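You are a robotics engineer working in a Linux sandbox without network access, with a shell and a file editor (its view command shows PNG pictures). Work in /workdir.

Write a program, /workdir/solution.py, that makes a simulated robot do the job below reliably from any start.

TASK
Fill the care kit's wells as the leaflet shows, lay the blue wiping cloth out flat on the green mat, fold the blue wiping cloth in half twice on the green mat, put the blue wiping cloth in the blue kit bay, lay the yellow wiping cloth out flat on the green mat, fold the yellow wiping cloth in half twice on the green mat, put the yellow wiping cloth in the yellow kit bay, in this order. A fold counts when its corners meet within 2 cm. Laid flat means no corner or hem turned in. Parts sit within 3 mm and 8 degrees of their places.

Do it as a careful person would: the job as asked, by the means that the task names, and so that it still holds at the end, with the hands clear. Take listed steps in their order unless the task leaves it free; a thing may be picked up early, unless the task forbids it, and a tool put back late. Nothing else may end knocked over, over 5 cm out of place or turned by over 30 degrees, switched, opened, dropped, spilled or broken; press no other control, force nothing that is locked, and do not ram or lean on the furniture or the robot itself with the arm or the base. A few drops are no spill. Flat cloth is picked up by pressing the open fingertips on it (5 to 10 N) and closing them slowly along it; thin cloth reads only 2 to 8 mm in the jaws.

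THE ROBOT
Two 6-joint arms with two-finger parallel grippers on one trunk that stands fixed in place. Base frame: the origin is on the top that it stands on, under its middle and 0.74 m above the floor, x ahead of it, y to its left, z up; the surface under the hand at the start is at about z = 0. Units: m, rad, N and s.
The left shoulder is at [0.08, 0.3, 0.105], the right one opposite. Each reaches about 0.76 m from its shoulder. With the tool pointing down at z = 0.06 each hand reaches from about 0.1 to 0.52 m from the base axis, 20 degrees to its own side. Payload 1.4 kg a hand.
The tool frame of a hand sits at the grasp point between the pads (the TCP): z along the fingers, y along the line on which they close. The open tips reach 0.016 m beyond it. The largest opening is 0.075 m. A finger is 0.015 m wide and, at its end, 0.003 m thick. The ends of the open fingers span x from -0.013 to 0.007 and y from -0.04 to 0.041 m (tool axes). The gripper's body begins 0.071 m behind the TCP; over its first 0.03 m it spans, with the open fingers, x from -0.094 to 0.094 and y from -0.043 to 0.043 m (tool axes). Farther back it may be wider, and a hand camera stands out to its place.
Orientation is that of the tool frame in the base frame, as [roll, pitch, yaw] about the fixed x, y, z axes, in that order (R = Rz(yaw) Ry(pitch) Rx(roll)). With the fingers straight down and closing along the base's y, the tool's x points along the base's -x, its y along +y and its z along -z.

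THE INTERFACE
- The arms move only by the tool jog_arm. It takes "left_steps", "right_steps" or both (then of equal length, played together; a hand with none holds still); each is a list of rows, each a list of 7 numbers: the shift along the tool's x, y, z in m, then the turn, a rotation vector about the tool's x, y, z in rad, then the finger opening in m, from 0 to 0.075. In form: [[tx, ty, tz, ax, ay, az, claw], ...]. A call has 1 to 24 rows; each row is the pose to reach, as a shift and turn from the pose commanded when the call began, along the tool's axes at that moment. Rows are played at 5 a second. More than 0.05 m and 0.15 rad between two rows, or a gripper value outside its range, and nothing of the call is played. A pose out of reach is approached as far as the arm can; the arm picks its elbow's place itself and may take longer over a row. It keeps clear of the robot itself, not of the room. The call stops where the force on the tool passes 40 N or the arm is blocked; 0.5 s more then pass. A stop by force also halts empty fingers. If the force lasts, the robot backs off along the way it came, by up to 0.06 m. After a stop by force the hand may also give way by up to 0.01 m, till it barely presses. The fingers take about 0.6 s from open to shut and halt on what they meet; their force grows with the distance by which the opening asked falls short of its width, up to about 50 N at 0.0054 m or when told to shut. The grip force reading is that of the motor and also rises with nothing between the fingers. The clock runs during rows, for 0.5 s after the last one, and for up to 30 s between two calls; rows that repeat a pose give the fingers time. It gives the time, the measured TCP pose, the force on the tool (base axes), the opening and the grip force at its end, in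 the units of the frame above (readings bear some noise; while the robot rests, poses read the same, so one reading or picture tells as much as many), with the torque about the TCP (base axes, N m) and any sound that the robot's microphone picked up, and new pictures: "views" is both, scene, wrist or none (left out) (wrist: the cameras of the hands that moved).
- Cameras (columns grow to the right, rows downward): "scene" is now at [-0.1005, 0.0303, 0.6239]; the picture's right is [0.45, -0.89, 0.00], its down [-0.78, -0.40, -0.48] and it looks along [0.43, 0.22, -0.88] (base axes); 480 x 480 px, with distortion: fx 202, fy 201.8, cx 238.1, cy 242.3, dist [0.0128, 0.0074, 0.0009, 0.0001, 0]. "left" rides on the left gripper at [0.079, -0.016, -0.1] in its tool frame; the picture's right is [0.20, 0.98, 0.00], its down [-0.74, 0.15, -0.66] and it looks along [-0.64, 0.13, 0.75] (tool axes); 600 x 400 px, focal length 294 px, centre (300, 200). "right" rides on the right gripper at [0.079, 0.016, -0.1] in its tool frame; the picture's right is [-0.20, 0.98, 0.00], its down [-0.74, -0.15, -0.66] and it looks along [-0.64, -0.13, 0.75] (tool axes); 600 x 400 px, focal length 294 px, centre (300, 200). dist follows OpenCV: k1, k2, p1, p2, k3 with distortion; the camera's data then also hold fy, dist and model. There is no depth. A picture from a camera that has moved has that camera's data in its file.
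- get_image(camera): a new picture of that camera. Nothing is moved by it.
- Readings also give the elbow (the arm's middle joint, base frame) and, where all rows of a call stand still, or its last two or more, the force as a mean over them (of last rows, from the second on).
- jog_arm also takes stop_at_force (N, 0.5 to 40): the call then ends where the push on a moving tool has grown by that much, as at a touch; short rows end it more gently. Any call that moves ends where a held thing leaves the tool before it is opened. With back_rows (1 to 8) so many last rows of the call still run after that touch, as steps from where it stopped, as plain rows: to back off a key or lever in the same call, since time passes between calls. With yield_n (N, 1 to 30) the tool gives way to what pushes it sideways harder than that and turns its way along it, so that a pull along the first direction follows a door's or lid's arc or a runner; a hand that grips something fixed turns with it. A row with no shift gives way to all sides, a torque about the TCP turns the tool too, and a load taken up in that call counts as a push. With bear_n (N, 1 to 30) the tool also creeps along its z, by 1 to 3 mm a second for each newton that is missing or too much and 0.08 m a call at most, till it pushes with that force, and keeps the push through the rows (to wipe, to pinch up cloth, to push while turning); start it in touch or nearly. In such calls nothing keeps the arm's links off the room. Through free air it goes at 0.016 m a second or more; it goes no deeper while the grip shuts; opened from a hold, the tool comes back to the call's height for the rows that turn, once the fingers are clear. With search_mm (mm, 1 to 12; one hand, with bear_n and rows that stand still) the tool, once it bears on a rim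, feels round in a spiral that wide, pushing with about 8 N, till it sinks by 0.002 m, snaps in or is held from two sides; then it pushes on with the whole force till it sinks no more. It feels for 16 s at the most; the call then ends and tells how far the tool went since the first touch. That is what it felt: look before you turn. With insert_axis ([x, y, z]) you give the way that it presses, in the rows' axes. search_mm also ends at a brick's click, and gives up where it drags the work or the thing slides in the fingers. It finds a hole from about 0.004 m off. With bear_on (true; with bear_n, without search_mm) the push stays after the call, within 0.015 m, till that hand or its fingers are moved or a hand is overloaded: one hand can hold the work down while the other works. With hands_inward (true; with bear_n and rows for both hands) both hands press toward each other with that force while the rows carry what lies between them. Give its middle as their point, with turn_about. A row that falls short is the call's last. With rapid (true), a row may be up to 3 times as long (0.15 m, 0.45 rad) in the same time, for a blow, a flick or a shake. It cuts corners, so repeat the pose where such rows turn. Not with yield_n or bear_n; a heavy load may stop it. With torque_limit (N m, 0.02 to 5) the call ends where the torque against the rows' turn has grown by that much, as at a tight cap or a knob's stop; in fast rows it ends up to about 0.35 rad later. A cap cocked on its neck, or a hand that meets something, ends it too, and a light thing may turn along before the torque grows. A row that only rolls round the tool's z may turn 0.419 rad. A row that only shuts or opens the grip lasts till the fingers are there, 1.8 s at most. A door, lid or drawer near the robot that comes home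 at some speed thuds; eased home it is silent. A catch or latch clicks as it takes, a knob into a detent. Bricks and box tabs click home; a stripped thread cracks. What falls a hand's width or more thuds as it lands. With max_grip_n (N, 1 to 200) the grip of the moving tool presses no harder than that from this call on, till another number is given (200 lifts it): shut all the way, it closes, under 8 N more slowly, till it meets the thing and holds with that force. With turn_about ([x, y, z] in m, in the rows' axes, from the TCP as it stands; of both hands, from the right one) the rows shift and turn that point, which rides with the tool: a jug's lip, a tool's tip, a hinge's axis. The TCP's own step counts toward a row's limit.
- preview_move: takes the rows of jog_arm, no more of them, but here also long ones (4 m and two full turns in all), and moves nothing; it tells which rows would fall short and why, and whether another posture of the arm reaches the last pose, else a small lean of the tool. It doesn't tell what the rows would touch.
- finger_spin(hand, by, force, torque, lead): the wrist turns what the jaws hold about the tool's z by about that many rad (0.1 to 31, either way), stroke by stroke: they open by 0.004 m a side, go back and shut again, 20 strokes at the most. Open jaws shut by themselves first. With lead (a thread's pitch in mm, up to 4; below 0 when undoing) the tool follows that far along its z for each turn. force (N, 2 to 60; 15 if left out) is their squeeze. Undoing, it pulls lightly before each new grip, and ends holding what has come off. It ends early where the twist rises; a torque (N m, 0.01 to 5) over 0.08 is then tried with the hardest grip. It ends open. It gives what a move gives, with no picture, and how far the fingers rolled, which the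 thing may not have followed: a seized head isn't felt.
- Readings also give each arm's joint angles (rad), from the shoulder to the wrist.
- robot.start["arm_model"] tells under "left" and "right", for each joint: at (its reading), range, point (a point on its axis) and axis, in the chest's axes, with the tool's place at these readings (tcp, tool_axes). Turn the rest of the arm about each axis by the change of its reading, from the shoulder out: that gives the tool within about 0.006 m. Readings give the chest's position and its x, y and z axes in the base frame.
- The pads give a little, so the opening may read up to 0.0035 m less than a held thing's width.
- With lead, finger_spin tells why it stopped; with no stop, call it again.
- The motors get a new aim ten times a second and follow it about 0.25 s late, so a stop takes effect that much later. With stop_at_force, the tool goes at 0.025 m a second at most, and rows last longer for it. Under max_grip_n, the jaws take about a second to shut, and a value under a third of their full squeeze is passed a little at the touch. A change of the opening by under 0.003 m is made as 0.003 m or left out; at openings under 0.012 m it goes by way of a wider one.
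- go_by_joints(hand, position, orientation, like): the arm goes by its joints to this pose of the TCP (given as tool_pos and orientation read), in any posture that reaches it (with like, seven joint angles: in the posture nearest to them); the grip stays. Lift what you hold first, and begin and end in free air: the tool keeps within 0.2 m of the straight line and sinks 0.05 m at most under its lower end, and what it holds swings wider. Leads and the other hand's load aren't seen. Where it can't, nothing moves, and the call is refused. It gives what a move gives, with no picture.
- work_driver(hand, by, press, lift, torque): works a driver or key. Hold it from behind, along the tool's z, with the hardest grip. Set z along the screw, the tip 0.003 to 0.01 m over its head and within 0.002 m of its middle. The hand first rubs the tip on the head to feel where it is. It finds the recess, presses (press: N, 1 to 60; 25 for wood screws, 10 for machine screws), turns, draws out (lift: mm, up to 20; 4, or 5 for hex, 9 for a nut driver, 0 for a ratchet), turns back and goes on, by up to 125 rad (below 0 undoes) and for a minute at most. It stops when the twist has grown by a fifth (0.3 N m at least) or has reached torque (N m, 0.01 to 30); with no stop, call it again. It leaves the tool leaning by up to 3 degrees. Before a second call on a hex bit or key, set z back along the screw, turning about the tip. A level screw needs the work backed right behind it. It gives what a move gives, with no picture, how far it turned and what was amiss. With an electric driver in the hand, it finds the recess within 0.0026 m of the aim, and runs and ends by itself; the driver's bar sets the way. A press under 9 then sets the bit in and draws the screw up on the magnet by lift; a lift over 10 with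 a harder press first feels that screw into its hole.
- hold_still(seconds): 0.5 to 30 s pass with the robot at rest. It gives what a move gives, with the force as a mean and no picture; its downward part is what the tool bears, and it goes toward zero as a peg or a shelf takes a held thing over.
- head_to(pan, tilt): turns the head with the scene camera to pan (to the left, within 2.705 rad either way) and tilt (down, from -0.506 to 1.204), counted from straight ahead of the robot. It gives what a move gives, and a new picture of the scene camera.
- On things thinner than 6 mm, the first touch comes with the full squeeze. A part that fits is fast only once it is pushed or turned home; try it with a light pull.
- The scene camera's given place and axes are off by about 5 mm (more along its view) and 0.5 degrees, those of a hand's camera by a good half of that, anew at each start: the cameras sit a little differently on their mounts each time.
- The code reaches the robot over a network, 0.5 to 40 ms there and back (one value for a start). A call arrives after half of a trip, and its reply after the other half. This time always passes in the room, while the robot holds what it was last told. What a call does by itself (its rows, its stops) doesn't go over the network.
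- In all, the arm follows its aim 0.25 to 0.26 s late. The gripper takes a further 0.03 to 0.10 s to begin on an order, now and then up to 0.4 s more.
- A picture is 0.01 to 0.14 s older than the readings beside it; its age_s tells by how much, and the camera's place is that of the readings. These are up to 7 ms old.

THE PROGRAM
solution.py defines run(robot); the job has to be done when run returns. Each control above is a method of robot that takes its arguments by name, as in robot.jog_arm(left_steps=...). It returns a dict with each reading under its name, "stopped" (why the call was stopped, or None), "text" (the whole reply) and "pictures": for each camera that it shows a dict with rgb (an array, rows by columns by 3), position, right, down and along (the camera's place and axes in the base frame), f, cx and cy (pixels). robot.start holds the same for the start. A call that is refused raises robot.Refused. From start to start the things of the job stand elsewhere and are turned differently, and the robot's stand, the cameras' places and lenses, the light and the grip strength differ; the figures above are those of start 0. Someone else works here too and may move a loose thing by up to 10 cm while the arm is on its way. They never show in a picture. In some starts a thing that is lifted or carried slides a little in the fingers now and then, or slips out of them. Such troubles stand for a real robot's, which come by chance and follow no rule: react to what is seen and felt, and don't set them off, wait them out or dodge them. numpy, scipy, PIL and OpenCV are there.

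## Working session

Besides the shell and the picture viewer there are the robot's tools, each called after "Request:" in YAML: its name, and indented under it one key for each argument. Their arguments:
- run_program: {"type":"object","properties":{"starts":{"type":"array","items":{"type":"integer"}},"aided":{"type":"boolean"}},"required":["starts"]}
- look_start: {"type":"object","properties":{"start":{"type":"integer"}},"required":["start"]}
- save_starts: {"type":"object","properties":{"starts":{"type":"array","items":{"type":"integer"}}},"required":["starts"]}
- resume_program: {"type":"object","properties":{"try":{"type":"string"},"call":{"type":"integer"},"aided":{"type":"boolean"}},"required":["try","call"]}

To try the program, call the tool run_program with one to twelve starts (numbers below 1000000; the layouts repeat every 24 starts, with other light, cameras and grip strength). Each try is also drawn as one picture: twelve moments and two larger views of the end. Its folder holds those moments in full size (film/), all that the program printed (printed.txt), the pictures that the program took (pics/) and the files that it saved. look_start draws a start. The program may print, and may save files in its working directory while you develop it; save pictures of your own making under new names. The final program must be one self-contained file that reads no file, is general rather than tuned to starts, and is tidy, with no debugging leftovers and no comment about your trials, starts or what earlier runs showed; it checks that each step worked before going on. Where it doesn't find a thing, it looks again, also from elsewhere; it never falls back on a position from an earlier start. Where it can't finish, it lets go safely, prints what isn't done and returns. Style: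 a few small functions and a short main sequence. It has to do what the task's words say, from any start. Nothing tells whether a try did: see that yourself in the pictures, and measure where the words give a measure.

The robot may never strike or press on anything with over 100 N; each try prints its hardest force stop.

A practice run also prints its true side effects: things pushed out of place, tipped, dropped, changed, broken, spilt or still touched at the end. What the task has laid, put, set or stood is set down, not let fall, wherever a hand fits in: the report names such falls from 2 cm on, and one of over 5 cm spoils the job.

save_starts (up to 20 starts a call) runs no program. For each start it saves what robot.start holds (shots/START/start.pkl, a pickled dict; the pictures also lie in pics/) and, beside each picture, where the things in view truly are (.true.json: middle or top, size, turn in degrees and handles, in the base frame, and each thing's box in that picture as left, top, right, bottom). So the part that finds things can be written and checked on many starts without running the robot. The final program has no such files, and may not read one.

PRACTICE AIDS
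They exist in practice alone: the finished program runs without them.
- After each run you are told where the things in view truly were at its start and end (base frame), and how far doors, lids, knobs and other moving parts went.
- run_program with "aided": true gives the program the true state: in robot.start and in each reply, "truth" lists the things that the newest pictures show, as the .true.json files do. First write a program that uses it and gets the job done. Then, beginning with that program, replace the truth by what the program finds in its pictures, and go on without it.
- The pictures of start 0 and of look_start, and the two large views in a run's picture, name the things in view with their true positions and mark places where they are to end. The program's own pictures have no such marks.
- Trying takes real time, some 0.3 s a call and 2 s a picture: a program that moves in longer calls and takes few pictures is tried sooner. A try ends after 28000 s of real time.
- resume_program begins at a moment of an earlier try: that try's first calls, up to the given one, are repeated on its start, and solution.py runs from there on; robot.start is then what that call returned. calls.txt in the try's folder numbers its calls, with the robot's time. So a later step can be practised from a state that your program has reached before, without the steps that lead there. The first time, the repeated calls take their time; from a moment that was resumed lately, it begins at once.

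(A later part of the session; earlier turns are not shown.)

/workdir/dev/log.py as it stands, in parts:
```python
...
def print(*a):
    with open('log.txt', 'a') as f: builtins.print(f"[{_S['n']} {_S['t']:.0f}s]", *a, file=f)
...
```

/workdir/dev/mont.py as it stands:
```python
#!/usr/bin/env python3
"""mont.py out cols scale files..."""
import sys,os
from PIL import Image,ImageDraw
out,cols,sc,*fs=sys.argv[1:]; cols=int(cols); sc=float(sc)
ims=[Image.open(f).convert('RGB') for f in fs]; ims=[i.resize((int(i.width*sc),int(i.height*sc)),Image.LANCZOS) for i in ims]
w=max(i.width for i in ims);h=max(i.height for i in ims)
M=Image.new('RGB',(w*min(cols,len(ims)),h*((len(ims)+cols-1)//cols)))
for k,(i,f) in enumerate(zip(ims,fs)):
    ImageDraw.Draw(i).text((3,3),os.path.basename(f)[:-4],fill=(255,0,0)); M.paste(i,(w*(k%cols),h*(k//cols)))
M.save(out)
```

```bash
cd /workdir && cat src/parts.py
```

```text
# ---------------------------------------------------------------- seeing the parts

STANDING_SPREAD = np.array([0.01, 0.01, 0.0003, 0.002, 0.002, 0.2])
GRIPPED_SPREAD = np.array([0.002, 0.002, 0.0004, 0.012, 0.012, 0.004])
HELD_SPREAD = np.array([0.0006, 0.0005, 0.002, 0.006, 0.03, 0.02])
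LIKE_ENOUGH = 0.6


def band_sides(part, band, count):
    """A band as a prism: its corners at height zero, and the outward direction of the side after each."""
    if part.round:
        angles = np.arange(count) * 2 * np.pi / count
        return ahead(angles) * band[2], ahead(angles + np.pi / count)
    corners = np.array([(1, -1, 0), (1, 1, 0), (-1, 1, 0), (-1, -1, 0)]) * [*band[2:4], 0]
    points = np.linspace(corners, np.roll(corners, -1, 0), count // 4, endpoint=False, axis=1)
    return points.reshape(-1, 3), np.repeat(ahead(np.arange(4) * np.pi / 2), count // 4, 0)


def likeness(view, part, poses):
    """How well the picture's colours match the part at each of these poses; 1 at best."""
    eyes = apply(np.linalg.inv(poses), view.eye)[:, None]
    matched, total, spill = 0, 0, 0
    for band in part.bands:
        ring, outward = band_sides(part, band, 12)
        ring = (ring + np.roll(ring, -1, 0)) / 2
        points = np.vstack([ring + UP * z for z in np.linspace(*band[:2], 7)[1::2]])
        normals = np.tile(outward, (3, 1)) * (band[1] - band[0]) * (band[2] + band[3]) / 3
        for end, sign in ((part.bands[0], -1), (part.bands[-1], 1)):
            if band is end:
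                points = np.vstack([points, 0.8 * ring + UP * band[sign > 0]])
                normals = np.vstack([normals, np.tile(sign * UP * band[2] * band[3], (12, 1))])
        labels = view.label_at(view.project(apply(poses, points)))
        weights = (unit(eyes - points) * normals).sum(-1).clip(0) * (0.5 if band[4] == WHITE else 1)
        matched += (weights * np.where(labels == HIDDEN, 0.4, labels == band[4])).sum(1)
        total += weights.sum(1)
        if band[4] != WHITE:
            sideways = unit(np.cross(eyes, UP))
            beside = sideways * ((sideways * ring).sum(-1).max(1)[:, None, None] + 0.007)
            around = np.hstack([side * beside + UP * z for side in (-1, 1) for z in np.linspace(*band[:2], 3)])
            labels = view.label_at(view.project(apply(poses, around)))
            spill = np.maximum(spill, (labels == band[4]).mean(1))
    return matched / total - 0.6 * spill


def part_edges(part, eye):
    """The part's outline and colour borders as seen from `eye`: points, tangents, outward directions, colours."""
    edges = []
    for index, band in enumerate(part.bands):
        corners, outward = band_sides(part, band, 48 if part.round else 24)
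        middles, along = (corners + np.roll(corners, -1, 0)) / 2, np.cross(UP, outward)
        facing = ((eye - middles) * outward).sum(1) > 0
        found = [(point + UP * band[0], way, -UP) for point, way in zip(middles[facing], along[facing])]
        if band is part.bands[-1]:
            found += [(point + UP * band[1], way, UP) for point, way in zip(middles[~facing], along[~facing])]
        found += [(corner + UP * z, UP, unit(corner)) for corner in corners[facing != np.roll(facing, 1)]
                  for z in np.arange(band[0] + 0.002, band[1] - 0.001, 0.0025)]
        points, tangents, directions = np.reshape(found, (-1, 3, 3)).swapaxes(0, 1)
        seen = np.ones(len(points), bool)
        for above in part.bands[index + 1:]:
            for z in np.linspace(*above[:2], 3):
                cut = (points + (eye - points) * (z - points[:, 2:]) / (eye[2] - points[:, 2:]))[:, :2] / above[2:4]
                seen &= (norm(cut) if part.round else np.abs(cut).max(1)) > 0.99
        edges.append((points[seen], tangents[seen], directions[seen], np.full(seen.sum(), band[4])))
    return [np.concatenate(values) for values in zip(*edges)]


def seek_edges(view, part, pose, reach):
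    """The part's edge points, which of them the view shows within `reach` pixels, and where."""
    points, tangents, outward, colours = part_edges(part, apply(np.linalg.inv(pose), view.eye))
    return points, *view.edges(apply(pose, points), tangents @ pose[:3, :3].T, outward @ pose[:3, :3].T, colours, reach)


def fit_part(view, part, pose, pivot, spread):
    """Fits the part's edges, letting it shift and turn in the frame `pivot` by about `spread`."""
    twist, inside = np.zeros(6), np.linalg.inv(pivot) @ pose
    for reach in (8, 5, 3, 2):
        twists = twist + 1e-6 * np.eye(7, 6, -1)
        poses = pivot @ frame(twists[:, :3], twists[:, 3:]) @ inside
        points, found, pixels, normals = seek_edges(view, part, poses[0], reach)
        misses = ((view.project(apply(poses, points[found])) - pixels) * normals).sum(-1)
        twist += robust_step((misses[1:] - misses[0]).T / 1e-6, misses[0], np.diag(spread ** -2.0), twist, reach)[0]
    return pivot @ frame(twist[:3], twist[3:]) @ inside


def floor_height(rig, points):
    """The height of the table, the mat or the tray under these points."""
    on_mat = np.abs(apply(np.linalg.inv(rig.mat), points)[..., :2]).max(-1) < MAT_HALF
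    x, y, _ = np.moveaxis(apply(np.linalg.inv(rig.tray), points), -1, 0)
    on_tray = (x > TRAY_BOX[0]) & (x < TRAY_BOX[1]) & (y > TRAY_BOX[2]) & (y < TRAY_BOX[3])
    in_bay = (np.abs(np.abs(x) - BAY_X[BLUE]) < BAY_HALF) & (np.abs(y) < BAY_HALF)
    return np.select([in_bay, on_tray, on_mat], [TRAY_FLOOR, TRAY_TOP, MAT_TOP], 0.0)


def spot_standing(rig, view, part, centre, reach):
    """The likeness and the pose of the part where it best fits the view, within `reach` of the pose `centre`."""
    steps = np.arange(-reach, reach, 0.004)
    feet = apply(centre, np.stack(np.meshgrid(steps, steps, [0.0]), -1).reshape(-1, 3))
    feet[:, 2] = floor_height(rig, feet)
    key = next(band for band in part.bands if band[4] != WHITE)
    front = feet + UP * np.mean(key[:2]) + key[3] * unit((view.eye - feet) * [1, 1, 0])
    feet = feet[(view.label_at(view.project(front)) == key[4]) & (feet[:, 2] < TRAY_TOP)
                & (norm(feet - rig.left.base) > 0.075)]
    if not len(feet):
        return 0, None
    turns = np.radians([0] if part.round else np.arange(0, 180, 12))[:, None, None] * UP
    poses = frame(feet, turns).reshape(-1, 4, 4)
    pose = poses[(likeness(view, part, poses) + 0.15 * (poses[:, 2, 3] == MAT_TOP)).argmax()]
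    fit = fit_part(view, part, pose, pose, STANDING_SPREAD)
    return likeness(view, part, fit[None])[0] - 0.1 * (pose[2, 3] != MAT_TOP), fit


def rise(rig, arm):
    """Draws the hand up and, where it is stretched far out, back."""
    out = (arm.aim[:3, 3] - arm.base) * [1, 1, 0]
    shift = UP * max(0, 0.17 - arm.aim[2, 3]) - unit(out) * max(0, norm(out) - 0.46)
    rig.move({arm: [arm.leaned(frame(share * shift) @ arm.aim, 0.01) for share in (0.33, 0.67, 1)]}, speed=0.2)


def survey(rig, wanted):
    """Looks over the mat, from one side after the other; gives the poses of those wanted parts that it sees."""
    best = dict.fromkeys(wanted, (LIKE_ENOUGH, None))
    rise(rig, rig.left)
    for eye, target in (((0, .16), (0, .02)), ((-.03, -.1), (-.03, .02)), ((.08, 0), (-.05, 0)), ((-.05, -.1), (0, -.17)),
                        ((0, .25), (0, .3))):
        view = rig.look_from(rig.left, apply(rig.mat, (*eye, 0.36)), apply(rig.mat, (*target, 0)))
        for part in wanted:
            best[part] = max(best[part], spot_standing(rig, view, part, rig.mat, MAT_HALF + 0.09), key=lambda seen: seen[0])
        if min(score for score, _ in best.values()) > 0.78:
            break
    return {part: pose for part, (_, pose) in best.items() if pose is not None}


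# ---------------------------------------------------------------- filling the wells

def hand_points(width):
    """Points on the fingers, the gripper's plate and the camera, in the tool's frame."""
    fingers = []
    for side in (-1, 1):
        tip, root, _ = finger_corners(width, side).reshape(3, 2, 2, 3)
        fingers.append(np.linspace(*np.linspace(tip, root, 9, axis=1), 6).reshape(-1, 3))
    plate = list(itertools.product(np.linspace(-0.094, 0.01, 7), np.linspace(-0.05, 0.05, 7), [-0.071]))
    camera = list(itertools.product((0.06, 0.08, 0.1), np.linspace(-0.036, 0.036, 5), (-0.08, -0.1, -0.12)))
    return np.vstack([*fingers, plate, camera])


def clearance(poses, points, others):
    """The least distance, for each pose, between these points and the parts in `others`."""
    least = np.full(len(poses), 0.1)
    for part, place in others.items():
        if place is not None:
            local = apply(np.linalg.inv(place) @ poses, points)
            half, height = np.max(part.bands, 0)[2:4], part.bands[-1][1]
            aside = norm(local[..., :2]) - half[0] if part.round else (np.abs(local[..., :2]) - half).max(-1)
            least = np.minimum(least, np.maximum(aside, np.abs(local[..., 2] - height / 2) - height / 2).min(1))
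    return least


def grip_width(part, hold):
    """The part's width between the jaws, given its pose in the tool's frame."""
    half = np.max(part.bands, 0)[2:4]
    return 2 * (half[0] if part.round else np.abs(hold[1, :2]) @ half)


def well_pose(rig, part):
    return rig.tray @ level(part.well_x, WELL_ROW, np.pi / 2, TRAY_FLOOR)


def rate_holds(rig, part, place, yaws, tilt, gap, others):
    """The best hand pose on the part at `place` among these yaws, with its merit (below zero: not usable)."""
    arm, tip = rig.left, apply(place, UP * part.grip_z)
    poses = hand_pose(tip, yaws, tilt)
    hold = np.linalg.inv(poses[0]) @ place
    room = np.minimum(arm.room(poses), arm.room(raised(poses, 0.042)))
    free = clearance(poses, hand_points(min(grip_width(part, hold) + gap, OPEN)), others)
    sight = clearance(poses, np.linspace(arm.mount[:3, 3], hold[:3, 3]), others)
    off_base = norm((apply(poses, arm.mount[:3, 3]) - arm.base)[:, :2])
    twist = np.abs(wrap(yaws - heading(tip - arm.base)))
    merit = np.where((room > 0.03) & (free > 0.001) & (off_base > 0.085),
                     2 + 40 * free.clip(max=0.012) + 10 * sight.clip(max=0.02) + room.clip(max=0.3)
                     + 3 * off_base.clip(max=0.14) - 0.1 * twist, -9)
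    return poses[merit.argmax()], merit.max()


def plan_carry(rig, part, place, goal, others):
    """The hand's poses to take the part at `place` and to set it at `goal`, or None."""
    plans = []
    for tilt in np.radians(np.arange(0, 45, 2)):
        ends = [rate_holds(rig, part, end, np.radians(np.arange(-130, 140, 10)) if part.round
                           else heading(end[None, :, 0]) + across, tilt, gap, others)
                for across in ([0] if part.round else [0, -np.pi / 2, np.pi])
                for end, gap in ((place, 0.022), (goal, 0.006))]
        plans += [(take[1] + put[1] - 2 * tilt ** 2, take[0], put[0]) for take, put in zip(ends[::2], ends[1::2])]
    merit, take, put = max(plans, key=lambda plan: plan[0])
    return (take, put) if merit > 0 else None


def travel(rig, pose, others, load=np.zeros((0, 3)), grip=None):
    """Lifts the left hand as far as needed to clear the parts, swings it over and lowers it to the pose."""
    arm = rig.left
    points = np.vstack([hand_points(OPEN if grip else arm.width), load])
    for height in np.arange(0.04, 0.26, 0.015):
        ends = [arm.leaned(raised(end, max(0, height - apply(end, TIP)[2])), 0.02) for end in (arm.aim, pose)]
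        way = arm.true_pose(np.linspace(*arm.solve(np.array(ends)), 40))
        if apply(way, points)[..., 2].min() > TRAY_TOP + 0.008 and clearance(way, points, others).min() > 0.012:
            break
    rig.move({arm: [ends[0], *way[4::5], arm.leaned(pose, 0)]}, grips={arm: grip or arm.grip})


def take_part(rig, part, pose, places, others):
    """Grips the standing part; gives its pose in the tool's frame."""
    arm, place = rig.left, places[part]
    width = grip_width(part, np.linalg.inv(pose) @ place)
    above = raised(pose, part.bands[-1][1] - part.grip_z + 0.012)
    travel(rig, arm.leaned(above, 0.02), {**others, **places}, grip=min(width + 0.022, OPEN))
    score, places[part] = spot_standing(rig, rig.look(arm), part, place, 0.012)
    if score < LIKE_ENOUGH or norm((places[part] - place)[:3, 3]) > 0.012:
        raise Trouble("it is no longer where it was seen")
    turn = 0 if part.round else wrap(heading(places[part][:, 0]) - heading(place[:, 0]), np.pi)
    pose = frame(places[part][:3, 3], UP * turn) @ frame(-place[:3, 3]) @ pose
    rig.move({arm: [raised(pose, 0.025), pose]}, speed=0.08)
    rig.settle(arm, pose)
    rig.set_grip(arm, [width + 0.012, width + 0.006, width + 0.002, 0, 0])
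    if abs(arm.width - width) > 0.007:
        raise Trouble(f"the jaws closed to {arm.width} m")
    view = rig.look(arm)
    tool = tool_in(view, arm)
    place = level(*places[part][:2, 3], heading(place[:, 0]), place[2, 3])
    place = place @ level(0, 0, wrap(heading(tool[:, 1]) - heading(place[:, 0]), np.pi / 2))
    place = frame(tool[:3, 1] * (tool[:3, 1] @ (tool[:3, 3] - apply(place, UP * part.grip_z)))) @ place
    return np.linalg.inv(tool) @ fit_part(view, part, place, place, GRIPPED_SPREAD)


def tool_in(view, arm):
    """The tool's pose as the registered view of its camera gives it."""
    return view.pose @ np.linalg.inv(arm.camera(arm.errors)) @ arm.pose


def spot_held(view, arm, part, hold):
    """The part's pose in the tool's frame: `hold`, unless the view shows that it has slid."""
    if abs(arm.width - grip_width(part, hold)) > 0.009:
        raise Trouble("it has slipped out of the fingers")
    tool = tool_in(view, arm)
    starts = [raised(tool, -drop) @ frame(turn=(0, pitch, 0)) @ hold for drop in (0, .005, .01, .015) for pitch in (0, -.15, .15)]
    fits = [fit_part(view, part, start, tool, HELD_SPREAD) for start in starts]
    scores = np.array([seek_edges(view, part, fit, 1)[1].mean() for fit in fits])
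    fit = fits[scores.argmax() if scores.max() > scores[0] + 0.1 else 0]
    ends = view.project(apply(np.array([fit, tool @ hold]), [0 * UP, part.bands[-1][1] * UP]))
    return hold if norm(ends[0] - ends[1]).max() < 4 else np.linalg.inv(tool) @ fit


def hand_for(part, goal, hold, like):
    """The tool's pose that brings the held part to `goal`, turned as near to the pose `like` as its shape allows."""
    spin = heading((like @ hold)[:, 0]) - heading(goal[:, 0])
    return goal @ level(0, 0, spin if part.round else spin - wrap(spin, np.pi)) @ np.linalg.inv(hold)


def let_go(rig, part):
    arm = rig.left
    arm.goal = arm.q
    rig.play({arm: arm.q[None]})
    rig.set_grip(arm, [arm.width + 0.008] * 2)
    rig.move({arm: [arm.leaned(raised(arm.aim, by), 0.01) for by in (0.03, part.bands[-1][1] - part.grip_z + 0.018)]},
             speed=0.07)


def insert(rig, part, hold):
    """Lines the held part up over its well, feels round for the opening and sets it down; tells whether it is in."""
    arm, depth = rig.left, TRAY_TOP - TRAY_FLOOR
    pose = hand_for(part, well_pose(rig, part), hold, arm.pose)
    rig.move({arm: [raised(pose, depth + 0.003)]}, speed=0.04)
    rig.settle(arm, raised(pose, depth + 0.003))
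    for aside in (0 * UP, *0.0025 * ahead(np.arange(6) * np.pi / 3)):
        rig.move({arm: frame(aside + np.outer((depth + 0.005, depth - 0.01), UP)) @ pose}, speed=0.03, trimmed=True)
        if (arm.pose @ hold)[2, 3] < TRAY_TOP - 0.0045:
            rig.move({arm: [raised(arm.pose, TRAY_FLOOR - (arm.pose @ hold)[2, 3] - 0.003)]}, speed=0.03)
        if (arm.pose @ hold)[2, 3] < TRAY_FLOOR + 0.009:
            return True
    rig.move({arm: [raised(pose, depth + 0.008)]}, speed=0.04)
    return False


def stow_part(rig, part, places, stowed):
    """Brings one part to its well, or else to a handier place on the mat; tells whether it is in the well."""
    arm, others = rig.left, {**stowed, **{other: place for other, place in places.items() if other is not part}}
    if part not in places:
        raise Trouble("it is not to be seen")
    well = well_pose(rig, part)
    for goal in (well, *(rig.mat @ level(x, y, 1.1, MAT_TOP) for y in (0.1, 0.03, -0.04) for x in (0.03, 0.1, -0.04))):
        if plan := plan_carry(rig, part, places[part], goal, others):
            break
    else:
        raise Trouble("there is no room to grip it")
    hold = take_part(rig, part, plan[0], places, stowed)
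    foot = apply(hold, band_sides(part, part.bands[0], 12)[0])
    travel(rig, raised(hand_for(part, goal, hold, plan[1]), 0.028), others, foot)
    if goal is well:
        for _ in range(2):
            hold = spot_held(rig.look(arm), arm, part, hold)
            if insert(rig, part, hold):
                let_go(rig, part)
                return True
        goal = places[part]
        travel(rig, raised(hand_for(part, goal, hold, plan[0]), 0.028), others, foot)
    hold = spot_held(rig.look(arm), arm, part, hold)
    rig.move({arm: [arm.leaned(raised(hand_for(part, goal, hold, arm.pose), -0.002), 0)]}, speed=0.04)
    let_go(rig, part)
    return False


def fill_wells(rig):
    stowed = {}
    for part in PARTS:
        for attempt in range(3):
            try:
                if stow_part(rig, part, survey(rig, PARTS[len(stowed):]), stowed):
                    break
            except Trouble as trouble:
                print(f"{part.name}: {trouble}")
                let_go(rig, part)
        stowed[part] = well_pose(rig, part)
```

```bash
cd /workdir && cat src/cloth.py src/main.py dev/build.sh dev/log*.py dev/m_c1.py dev/m_c2.py
```

```text
# ---------------------------------------------------------------- handling cloth

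PINCH_OPENING, PINCH_FORCE, PINCH_DEPTH = 0.036, 7, 0.026


def tip_of(pose):
    return apply(pose, TIP)


def pinch_pose(arm, tip, yaw):
    """The hand on the table at `tip`, upright and at that yaw as far as its reach allows."""
    turns, tilts = (grid.ravel() for grid in np.meshgrid(np.radians(np.arange(-45, 46, 5)), np.radians(np.arange(-20, 33, 2))))
    poses = hand_pose(tip, yaw + turns, tilts)
    cost = np.where(np.minimum(arm.room(poses), arm.room(raised(poses, 0.03))) > 0.08, 1.5 * np.abs(turns) + np.abs(tilts), 99)
    return poses[cost.argmin()], cost.min()


def glide(rig, ways, **options):
    """Like `move`, with the fingers leaning outward wherever the reach demands it."""
    rig.move({arm: [arm.leaned(pose, 0.06) for pose in poses] for arm, poses in ways.items()}, **options)


def pinch(rig, poses, inward):
    """Presses the open fingertips down at these poses and closes them, the inner finger staying in its place."""
    rig.swing({arm: arm.leaned(raised(pose, 0.09)) for arm, pose in poses.items()}, dict.fromkeys(poses, PINCH_OPENING))
    glide(rig, {arm: [raised(pose, 0.06), raised(pose, 0.03), pose] for arm, pose in poses.items()}, speed=0.08)
    rig.press(poses, PINCH_FORCE)
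    widths = np.r_[np.linspace(PINCH_OPENING, 0.012, 7)[1:], 0, 0, 0]
    rig.play({arm: arm.solve(frame(np.outer(PINCH_OPENING - widths, pose[:3, 1] * np.sign(pose[:3, 1] @ inward[arm]) / 2)) @ pose)
              for arm, pose in poses.items()}, dict.fromkeys(poses, widths), trimmed=True)


def watch(rig, centre):
    """Both hands' pictures of the place."""
    for arm in rig.arms:
        rise(rig, arm)
    eyes = {arm: centre + UP * 0.37 + [-0.03, side * 0.2, 0] for arm, side in zip(rig.arms, (1, -1))}
    rig.swing({arm: rig.viewpoint(arm, eye, centre) for arm, eye in eyes.items()}, dict.fromkeys(rig.arms, OPEN))
    return [rig.look(arm) for arm in rig.arms]


def run(robot):
    rig = Rig(robot)
    find_mat_and_tray(rig)
    fill_wells(rig)
    rise(rig, rig.left)
    rig.look_from(rig.left, apply(rig.tray, (0, 0.02, 0.33)), apply(rig.tray, (0, WELL_ROW, 0)))
#!/bin/bash
# build.sh [main file] : dev build with logging
cd /workdir; cat src/core.py src/parts.py $(ls src/cloth.py 2>/dev/null) ${1:-src/main.py} dev/log.py dev/log_parts.py $(ls dev/log_cloth.py 2>/dev/null) > solution.py; python3 -c "import solution"


# ======== DEV LOGGING (not part of the final program)
import builtins, os, pickle, time, traceback, functools
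np.set_printoptions(suppress=True, linewidth=220, precision=4)
_S = dict(n=0, t=0, truth=None, views=[], t0=time.time(), rig=None, states={}, reply=None)
def print(*a):
    with open('log.txt', 'a') as f: builtins.print(f"[{_S['n']} {_S['t']:.0f}s]", *a, file=f)
class _Tap:
    def __init__(s, robot): s._r = robot; s.start = robot.start; s.Refused = robot.Refused
    def __getattr__(s, name):
        def call(**k):
            g = _S['rig']
            if g: _S['states'][_S['n']] = (g.state.copy(), g.doubt.astype(np.float64) if name != 'x' else None, [(a.command, a.goal, a.grip) for a in g.arms])
            r = getattr(s._r, name)(**k); _S['n'] += 1; _S['t'] = r.get('time', _S['t'])
            if 'left_tool_pos' in r: _S['reply'] = {a: b for a, b in r.items() if a != 'pictures'}
            if r.get('truth'): _S['truth'] = r['truth']
            known = ('time', 'left', 'right', 'chest', 'head pan', 'stops so far', 'stopped in')
            extra = [l for l in r.get('text', '').split('\n') if l and not l.startswith(known) and name != 'get_image']
            if r.get('stopped') or extra: print('REPLY', name, r.get('stopped'), extra)
            return r
        return call
def _after(owner, name, post):
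    f = getattr(owner, name) if owner else globals()[name]
    @functools.wraps(f)
    def g(*a, **k):
        out = f(*a, **k)
        try: post(out, *a, **k)
        except Exception: print('LOGERR', traceback.format_exc())
        return out
    if owner: setattr(owner, name, g)
    else: globals()[name] = g
def _snap(v, rig, arm=None):
    name = arm.side if arm else 'scene'
    v.meta = dict(k=len(_S['views']), call=_S['n'], cam=name, truth=_S['truth'], width=arm and arm.width, focal=v.focal, centre=v.centre, mat=rig.mat, tray=rig.tray,
                  pose=arm.camera(arm.errors) if arm else v.pose, tool=arm and arm.pose, tools=[a.pose for a in rig.arms], hidden=np.packbits(v.labels == HIDDEN))
    _S['views'].append(v.meta)
def _reg(v, rig, view, arm): v.meta.update(pose=v.pose, mat=rig.mat, tray=rig.tray, tool=arm and arm.pose)
_after(Rig, 'snap', _snap); _after(Rig, 'register', _reg)
_S['plays'] = []
_after(Rig, 'play', lambda o, rig, *a, **k: _S['plays'].append((_S['n'], [(a.command, a.q, _S['reply'][a.side + '_ft_force'], _S['reply'][a.side + '_ft_torque'], a.width) for a in rig.arms])))
_after(Rig, '__init__', lambda o, rig, robot: _S.update(rig=rig))
def _W(): return level(.335, .25) @ np.linalg.inv(_S['rig'].mat)
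def _true(name): return [o for o in _S['truth'] or [] if o['name'] == name]
def _show(T): return f"{(T[:3, 3] * 1000).round(1)} {np.degrees(turn_of(T)).round(1)}"
def resumed(robot, run, call):
    """dev: the rig of an earlier try at one of its own calls"""
    d = pickle.load(open(f'/workdir/runs/{run}/dev.pkl', 'rb')); rig = Rig.__new__(Rig); rig.robot = robot
    st, doubt, arms = d['states'][call]; rig.state = st.copy(); rig.doubt = doubt.copy(); rig.arms = rig.left, rig.right = Arm.__new__(Arm), Arm.__new__(Arm)
    last = [p for n, p in d['plays'] if n <= call][-1]
    for a, (c, g, w), m, sl, p in zip(rig.arms, arms, d['arms'], (Rig.LEFT, Rig.RIGHT), last):
        a.__dict__.update(m); a.errors = rig.state[sl]; a.command, a.goal, a.grip, a.q, a.width = c, g, w, p[1], p[4]
    _S['rig'] = rig; _S['n'] = call; _S['plays'].append((call, last))
    return rig
_run = run
def run(robot):
    try: _run(_Tap(robot))
    except Exception: print(traceback.format_exc()); builtins.print(traceback.format_exc()[-300:])
    g = _S['rig']; _S['states'][_S['n']] = (g.state.copy(), g.doubt, [(a.command, a.goal, a.grip) for a in g.arms])
    last = None
    for n, s in _S['states'].items():
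        if last is not None and (s[1] == last).all(): _S['states'][n] = (s[0], last, s[2])
        else: last = s[1]
    pickle.dump(dict(plays=_S['plays'], views=_S['views'], states=_S['states'], arms=[a.__dict__ for a in g.arms]), open('dev.pkl', 'wb'))
    print('END real', round(time.time() - _S['t0']), 'cpu', round(time.process_time()), 'pics', len(_S['views']))
def _cloths():
    return _true('wiping cloth')
def _cl(near):
    c = min(_cloths(), key=lambda o: norm(np.array(o['centre'][:2]) - near[:2]))
    return c, apply(np.linalg.inv(_W()), np.array(c['own_corners']))
def _rep(tag, near=(.33, .22)):
    c, P = _cl(np.array(near)); print(tag, (P * 1000).round().astype(int).tolist(), 'sides', (norm(P - np.roll(P, -1, 0)) * 1000).round(), 'open', c['lies_open'], 'top', c['top_z'], 'w', [a.width for a in _S['rig'].arms], 'tips', [(tip_of(a.pose) * 1000).round().astype(int).tolist() for a in _S['rig'].arms])
    return P
def _cmp(part, pose):
    t = _true(part.name); P = _W() @ pose
    if not t: return ''
    return f"vs truth {((apply(P, UP * part.bands[-1][1] / 2) - t[0]['centre']) * 1000).round(1)} tilt {np.degrees(np.arccos(min(1,P[2, 2]))):.1f}/{t[0].get('tilt')}" + ('' if part.round else f" yaw {np.degrees(heading(P[:, 0])):.0f}/{t[0]['yaw']}")
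_after(None, 'survey', lambda o, rig, wanted: print('survey missing', [p.name for p in wanted if p not in o]))
_after(None, 'plan_carry', lambda o, rig, part, place, goal, others: print('PLAN', part.name, place[:2, 3], o and [(np.degrees(heading(-p[:, 0])).round(), np.degrees(np.arccos(-p[2, 2])).round()) for p in o].__repr__().replace('np.float64','')))
_after(None, 'take_part', lambda o, rig, part, *a: print(' took', rig.left.width, _cmp(part, rig.left.pose @ o)))
_after(None, 'spot_held', lambda o, view, arm, part, hold: (_S.update(hold=o, part=part), print(' held v', view.meta['k'], 'slid', _show(o @ np.linalg.inv(hold)), seek_edges(view, part, tool_in(view, arm) @ o, 1)[1].mean().round(2), 'shot', _show(np.linalg.inv(arm.pose @ o) @ tool_in(view, arm) @ o), _cmp(part, tool_in(view, arm) @ o))))
def _foot(o, rig, **k):
    if _S.get('part'):
        T = rig.left.pose @ _S['hold']; print('    foot', ((T - well_pose(rig, _S['part']))[:3, 3] * 1000).round(1), np.degrees(T[:2, 2]).round(1), _S['reply']['left_ft_force'], rig.left.width)
        if rig.left.grip > 0: _S['part'] = None
_after(Rig, 'jog', _foot)


def run(robot):
    rig = resumed(robot, '010_start1', 163); L, R = rig.arms
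    watch(rig, np.array([.3, .15, 0]))
    watch(rig, np.array([.28, -.03, 0]))
    P = _rep('blue', (.38, -.05))
    a, b = P[2], apply(np.linalg.inv(_W()), np.array([.383, -.15, 0])); a[2] = .002
    ina, inb = unit(np.array([.5, -.85, 0])), unit(np.array([0, 1, 0]))
    poses = {L: pinch_pose(L, a + .012 * ina, heading(ina) + np.pi / 2)[0], R: pinch_pose(R, b + .012 * inb, heading(inb) - np.pi / 2)[0]}
    pinch(rig, poses, {L: ina, R: inb}); rig.snap(L); rig.snap(R); _rep('pinched', (.38, -.05))
    glide(rig, {m: [raised(m.aim, z) for z in (.04, .08, .14)] for m in rig.arms})
    d = norm(tip_of(L.aim) - tip_of(R.aim))
    def pair(x, y, z, d): return {L: hand_pose((x, y + d / 2, z), np.pi / 2, 0), R: hand_pose((x, y - d / 2, z), 0.5, 0)}
    def go(ps, **k): glide(rig, {m: [pair(*p)[m] for p in ps] for m in rig.arms}, **k)
    go([(.38, .05, .22, d - .02), (.4, .2, .31, d - .02)])
    for k in range(16):
        d += .01; go([(.4, .2, .31, d - .02)]); gap = d - .02 - norm(tip_of(L.pose) - tip_of(R.pose)); print('stretch', round(d - .02, 3), round(gap * 1000, 1))
        if gap > .012: break
    d = d - .02 - gap; rig.snap(); _rep('hanging')
    go([(.46, .21, .31, d), (.53, .22, .30, d)], rest=3); rig.snap()
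    go([(.53 - .30 * s, .22, .30 - .285 * s, d) for s in np.linspace(0, 1, 11)[1:]] + [(.21, .22, .012, d)], speed=.12); rig.snap(); rig.snap(L); rig.snap(R); _rep('laid')
    go([(.21, .22, .012, d)], grips={L: .03, R: .03}, rest=1)
    go([(.195, .22, .04, d), (.195, .22, .08, d)], speed=.08)
    watch(rig, np.array([.33, .22, 0])); rig.snap(); _rep('released')


def pinch_v(rig, spots, opening, out, force, slide, rows, roll=0):
    """spots: arm -> (edge point, inward dir, yaw). out: how far the outer finger starts outside. slide: 1 inner fixed, -1 outer fixed"""
    poses = {}
    for arm, (p, inw, yaw) in spots.items():
        tip = p + inw * (opening / 2 - out); tip[2] = floor_height(rig, tip)
        poses[arm] = frame(tip, np.cross(inw, UP) * roll) @ frame(-tip) @ pinch_pose(arm, tip, yaw)[0]
    rig.swing({arm: arm.leaned(raised(pose, 0.05)) for arm, pose in poses.items()}, dict.fromkeys(poses, opening))
    glide(rig, {arm: [pose] for arm, pose in poses.items()}, speed=0.1)
    rig.press(poses, force)
    widths = np.r_[np.linspace(opening, 0.012, rows + 1)[1:], 0, 0, 0]
    rig.play({arm: arm.solve(frame(np.outer(opening - widths, slide * spots[arm][1] / 2)) @ pose)
              for arm, pose in poses.items()}, dict.fromkeys(poses, widths), trimmed=True)


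def run(robot):
    rig = resumed(robot, '010_start1', 163); L, R = rig.arms
    watch(rig, np.array([.3, .15, 0])); watch(rig, np.array([.28, -.03, 0]))
    for var in ((.036, .006, 7, 0, 6), (.036, .006, 7, -1, 6), (.036, -.005, 7, 0, 6), (.05, .01, 7, 0, 6), (.05, .01, 7, 1, 6), (.036, .006, 7, 0, 6, .05), (.03, .008, 7, 0, 4), (.04, .015, 7, 0, 6), (.036, .006, 4, 0, 3)):
        a, b = _cl(np.array((.38, -.05)))[1][2], _cl(np.array((.16, -.05)))[1][3]
        ina, inb = unit(np.array([.5, -.85, 0])), unit(np.array([1, .1, 0]))
        pinch_v(rig, {L: (a, ina, heading(ina) + np.pi / 2), R: (b, inb, heading(inb) + np.pi / 2)}, *var)
        w = [m.width for m in rig.arms]; low = {m: m.aim for m in rig.arms}
        glide(rig, {m: [raised(m.aim, .04)] for m in rig.arms}); rig.snap(L); rig.snap(R); rig.snap()
        a2, b2 = _cl(np.array((.38, -.05)))[1][2], _cl(np.array((.16, -.05)))[1][3]
        print(var, w, [m.width for m in rig.arms], 'corner in tool', [((apply(np.linalg.inv(m.pose), p) - TIP) * 1000).round() for m, p in ((L, a2), (R, b2))], a, b)
        glide(rig, {m: [raised(low[m], .005)] for m in rig.arms}); glide(rig, {m: [m.aim] for m in rig.arms}, grips={L: .03, R: .03}, rest=1)
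        glide(rig, {m: [raised(m.aim, .05)] for m in rig.arms}); rig.snap()
```

```bash
cd /workdir && ls runs runs/014* runs/013* runs/013*/pics && cat runs/014*/log.txt | head -40 && cat runs/014*/calls.txt | tail -60 | cut -c1-250 && cat dev/off.py dev/dry.py dev/plays.py
```

```text
runs:
003_start0
004_start0
005_start0
005_start13
005_start2
006_start8
007_start0
007_start2
008_start2
009_start2
009_start5
010_start0
010_start1
010_start3
010_start4
010_start6
010_start7
011_start1
012_start1
013_start1
014_start1

runs/013_start1:
calls.txt
dev.pkl
film
film.png
log.txt
pics
printed.txt
solution.py

runs/013_start1/pics:
194_left.json
194_left.png
198_left.json
198_left.png
199_right.json
199_right.png
203_left.json
203_left.png
204_right.json
204_right.png
210_left.json
210_left.png
211_right.json
211_right.png
231_scene.json
231_scene.png
233_scene.json
233_scene.png
235_scene.json
235_scene.png
236_left.json
236_left.png
237_right.json
237_right.png
243_left.json
243_left.png
244_right.json
244_right.png
245_scene.json
245_scene.png

runs/014_start1:
calls.txt
dev.pkl
film
film.png
log.txt
pics
printed.txt
solution.py
[182 255s] (0.036, 0.006, 7, 0, 6) [0.0, 0.0] [0.0, 0.0] corner in tool [array([-1., 16., 74.]), array([ 2., 18., 97.])] [0.2654 0.0723 0.003 ] [ 0.0354 -0.0726  0.003 ]
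[194 263s] (0.036, 0.006, 7, -1, 6) [0.0274, 0.0281] [0.0, 0.0] corner in tool [array([-0., 12., 73.]), array([ 3., 18., 97.])] [0.2654 0.0723 0.003 ] [ 0.0354 -0.0726  0.003 ]
[206 274s] (0.036, -0.005, 7, 0, 6) [0.0, 0.0] [0.0, 0.0] corner in tool [array([-0., 40., 72.]), array([ 3., 46., 97.])] [0.2654 0.0723 0.003 ] [ 0.0354 -0.0726  0.003 ]
[218 284s] (0.05, 0.01, 7, 0, 6) [0.0, 0.0] [0.0, 0.0] corner in tool [array([-1., 32., 73.]), array([ 3., 38., 98.])] [0.2654 0.0723 0.003 ] [ 0.0354 -0.0726  0.003 ]
[230 294s] (0.05, 0.01, 7, 1, 6) [0.0, 0.0] [0.0, 0.0] corner in tool [array([-0., 57., 73.]), array([ 4., 63., 98.])] [0.2654 0.0723 0.003 ] [ 0.0354 -0.0726  0.003 ]
[242 303s] (0.036, 0.006, 7, 0, 6, 0.05) [0.0, 0.0] [0.0, 0.0] corner in tool [array([-0., 32., 71.]), array([ 2., 38., 95.])] [0.2654 0.0723 0.003 ] [ 0.0354 -0.0726  0.003 ]
[254 313s] (0.03, 0.008, 7, 0, 4) [0.0, 0.0] [0.0, 0.0] corner in tool [array([-1., 24., 75.]), array([ 4., 30., 98.])] [0.2654 0.0723 0.003 ] [ 0.0354 -0.0726  0.003 ]
[266 323s] (0.04, 0.015, 7, 0, 6) [0.0, 0.0] [0.0, 0.0] corner in tool [array([-0., 23., 76.]), array([ 4., 28., 98.])] [0.2654 0.0723 0.003 ] [ 0.0354 -0.0726  0.003 ]
[278 332s] (0.036, 0.006, 4, 0, 3) [0.0, 0.0] [0.0, 0.0] corner in tool [array([-0., 30., 73.]), array([ 3., 34., 98.])] [0.2654 0.0723 0.003 ] [ 0.0354 -0.0726  0.003 ]
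[282 335s] END real 158 cpu 2 pics 40
223 288.2 s jog_arm
224 289.3 s jog_arm
225 290.2 s jog_arm
226 292.5 s jog_arm
227 293.5 s jog_arm
228 293.5 s get_image
229 293.5 s get_image
230 293.5 s get_image
231 294.5 s jog_arm
232 295.6 s jog_arm
233 296.5 s jog_arm
234 296.5 s get_image
235 297.7 s jog_arm
236 298.8 s jog_arm
237 299.7 s jog_arm
238 302.2 s jog_arm
239 303.1 s jog_arm
240 303.2 s get_image
241 303.2 s get_image
242 303.2 s get_image
243 304.1 s jog_arm
244 305.3 s jog_arm
245 306.2 s jog_arm
246 306.2 s get_image
247 307.4 s jog_arm
248 308.6 s jog_arm
249 309.6 s jog_arm
250 311.7 s jog_arm
251 312.6 s jog_arm
252 312.6 s get_image
253 312.6 s get_image
254 312.7 s get_image
255 313.6 s jog_arm
256 314.9 s jog_arm
257 315.9 s jog_arm
258 315.9 s get_image
259 317.0 s jog_arm
260 318.1 s jog_arm
261 319.1 s jog_arm
262 321.7 s jog_arm
263 322.6 s jog_arm
264 322.6 s get_image
265 322.6 s get_image
266 322.6 s get_image
267 323.6 s jog_arm
268 324.7 s jog_arm
269 325.6 s jog_arm
270 325.6 s get_image
271 326.8 s jog_arm
272 327.9 s jog_arm
273 328.8 s jog_arm
274 330.8 s jog_arm
275 331.7 s jog_arm
276 331.7 s get_image
277 331.7 s get_image
278 331.7 s get_image
279 332.7 s jog_arm
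280 333.8 s jog_arm
281 334.7 s jog_arm
282 334.7 s get_image
"""offline helper: exec this; views(run) rebuilds the registered views of a dev run"""
import sys,glob,pickle,json,os,time
sys.path.insert(0,'/workdir/dev'); from viz import *
exec(''.join(open(f'/workdir/src/{n}.py').read() for n in ('core','parts','cloth') if os.path.exists(f'/workdir/src/{n}.py')))
np.set_printoptions(suppress=True,linewidth=200,precision=3)
_D={}
def dev(run):
    if run not in _D: _D[run]=pickle.load(open(f'/workdir/runs/{run}/dev.pkl','rb'))
    return _D[run]
class FakeArm: base=np.array([.06,.3,0])
def getview(run,k):
    d=dev(run); m=d['views'][k]; k=m['k']
    fs=sorted(glob.glob(f'/workdir/runs/{run}/pics/*.png'),key=lambda f:int(os.path.basename(f).split('_')[0]))[-len(d['views']):]
    f=fs[k]; assert m['cam'] in f,(f,m['cam'])
    j=json.load(open(f[:-4]+'.json')); P=m['pose']
    pic=dict(rgb=cv2.imread(f)[...,::-1],f=m['focal'][0],fy=m['focal'][1],cx=m['centre'][0]+.5,cy=m['centre'][1]+.5,position=P[:3,3],right=P[:3,0],down=P[:3,1],along=P[:3,2])
    if 'dist' in j: pic['dist']=j['dist']
    v=View(pic); v.labels[np.unpackbits(m['hidden']).reshape(v.labels.shape)>0]=HIDDEN; v.meta=m; v.file=f
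    class G: mat=m['mat']; tray=m['tray']; left=FakeArm
    v.rig=G; v.W=level(.335,.25)@np.linalg.inv(m['mat'])
    return v
def dots(im,px,c,s=1,r=1):
    for p in np.reshape(px,(-1,2)): cv2.circle(im,(int(round((p[0]+.5)*s-.5)),int(round((p[1]+.5)*s-.5))),r,c,-1)
def crop_part(v,part,pose,s=3,R=100):
    im=cv2.resize(v.rgb,None,fx=s,fy=s,interpolation=cv2.INTER_CUBIC).clip(0,255).astype(np.uint8); lb=cv2.resize(PAL[v.labels],None,fx=s,fy=s,interpolation=cv2.INTER_NEAREST)
    pts,found,px,n=seek_edges(v,part,pose,3)
    dots(im,v.project(apply(pose,pts)),(255,0,0),s,2); dots(im,px,(0,255,255),s,2)
    c=v.project(apply(pose,UP*part.bands[-1][1]/2))*s
    return [cv2.getRectSubPix(i,(2*R*s*3//4,2*R*s*3//4),tuple(map(float,c))) for i in (im,lb)]
"""dry run of solution.py on a mock robot (perfect tracking, grey pictures). args: run whose last truth is used"""
import sys,os,pickle,numpy as np
sys.path.insert(0,'/workdir'); os.makedirs('/tmp/dry_start1',exist_ok=True); os.chdir('/tmp/dry_start1'); open('log.txt','w')
import solution as S
start=pickle.load(open('/workdir/shots/1/start.pkl','rb'))
views=pickle.load(open(f'/workdir/runs/{sys.argv[1] if len(sys.argv)>1 else "010_start1"}/dev.pkl','rb'))['views']
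truth=[v['truth'] for v in views if v['truth'] and sum(o['name']=='wiping cloth' for o in v['truth'])==2][-1]
class Refused(Exception): pass
class R:
    start=start; Refused=Refused; t=0
    def reply(s,**k): return dict(time=R.t,stopped=None,text='',truth=truth,**k)
    def head_to(s,**k): return s.reply()
    def hold_still(s,**k): return s.reply()
    def get_image(s,camera):
        p=dict(start['pictures'][camera]); p['rgb']=p['rgb']*0+150; return s.reply(pictures={camera:p})
    def jog_arm(s,**k):
        out={}
        for a in S._S['rig'].arms:
            q,w=a.q,a.width
            if a.side+'_steps' in k:
                rows=np.array(k[a.side+'_steps']); P=S.frame(rows[:,:3],rows[:,3:6]); st=np.linalg.inv(np.r_[[np.eye(4)],P[:-1]])@P; m=3 if k.get('rapid') else 1
                if S.norm(st[:,:3,3]).max()>.05*m or S.norm(S.turn_of(st)).max()>.15*m: raise Refused('row too long')
                q=a.inverse(a.chain(a.command)[-1]@a.tool@P[-1]); w=max(rows[-1,6],.003); n=len(rows)
            out.update({a.side+'_joint angles':np.insert(q,2,0),a.side+'_gripper_width':w,a.side+'_ft_force':[0]*3,a.side+'_ft_torque':[0]*3,a.side+'_tool_pos':[0]*3})
        R.t+=n/5+.5
        return s.reply(**out)
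S.run(R()); L=open('log.txt').read().split('\n'); print('\n'.join(l[:200] for l in (L[-14:] if any('Traceback' in l for l in L) else L[-2:])))
exec(open('/workdir/dev/off.py').read())
d=dev(sys.argv[1]); A=[]
for m in d['arms']: a=Arm.__new__(Arm); a.__dict__.update(m); A.append(a)
for n,pl in d['plays']:
    if int(sys.argv[2])<=n<=int(sys.argv[3]):
        print(n,*[f"cmd{(apply(a.true_pose(c),TIP)*1000).round()} at{(apply(a.true_pose(q),TIP)*1000).round()} F{np.round(F)} w{w*1000:.1f} |" for a,(c,q,F,M,w) in zip(A,pl) if a.side[0] in (sys.argv[4:] or 'lr')])
```

View /workdir/start0/pics/000_scene.png

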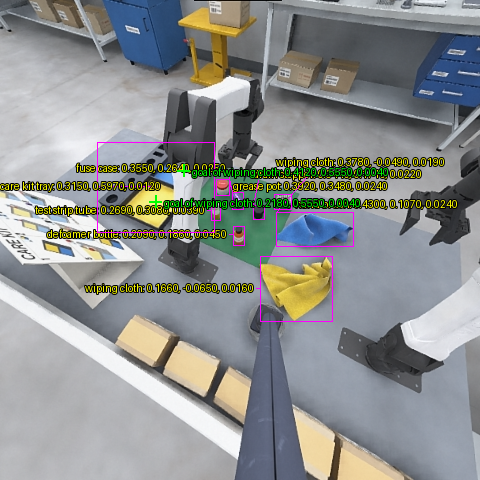

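```bash
cd /workdir && cd runs/013_start1/pics && python3 ../../../dev/mont.py /workdir/tmp/a.png 3 1 203_left.png 204_right.png 210_left.png 211_right.png 236_left.png 237_right.png && cd /workdir && python3 - <<'E'
import pickle
d=pickle.load(open('runs/013_start1/dev.pkl','rb'))
for o in d['views'][3]['truth']:
    if 'cloth' in o['name']: print(o)
E
```

```text
{'name': 'wiping cloth', 'centre': [0.378, -0.049, 0.019], 'corners': [[0.276, 0.072, 0.003], [0.383, -0.15, 0.007], [0.423, -0.158, 0.024], [0.304, 0.071, 0.004]], 'top_z': 0.06, 'own_corners': [[0.423, -0.158, 0.024], [0.366, -0.081, 0.001], [0.276, 0.072, 0.003], [0.41, -0.138, 0.039]], 'lies_open': 0.25}
{'name': 'wiping cloth', 'centre': [0.166, -0.065, 0.016], 'corners': [[0.046, -0.073, 0.003], [0.16, -0.135, 0.016], [0.281, -0.098, 0.003], [0.16, 0.085, 0.011]], 'top_z': 0.057, 'own_corners': [[0.281, -0.098, 0.003], [0.185, -0.076, 0.001], [0.16, 0.085, 0.011], [0.046, -0.073, 0.003]], 'lies_open': 0.3}
```

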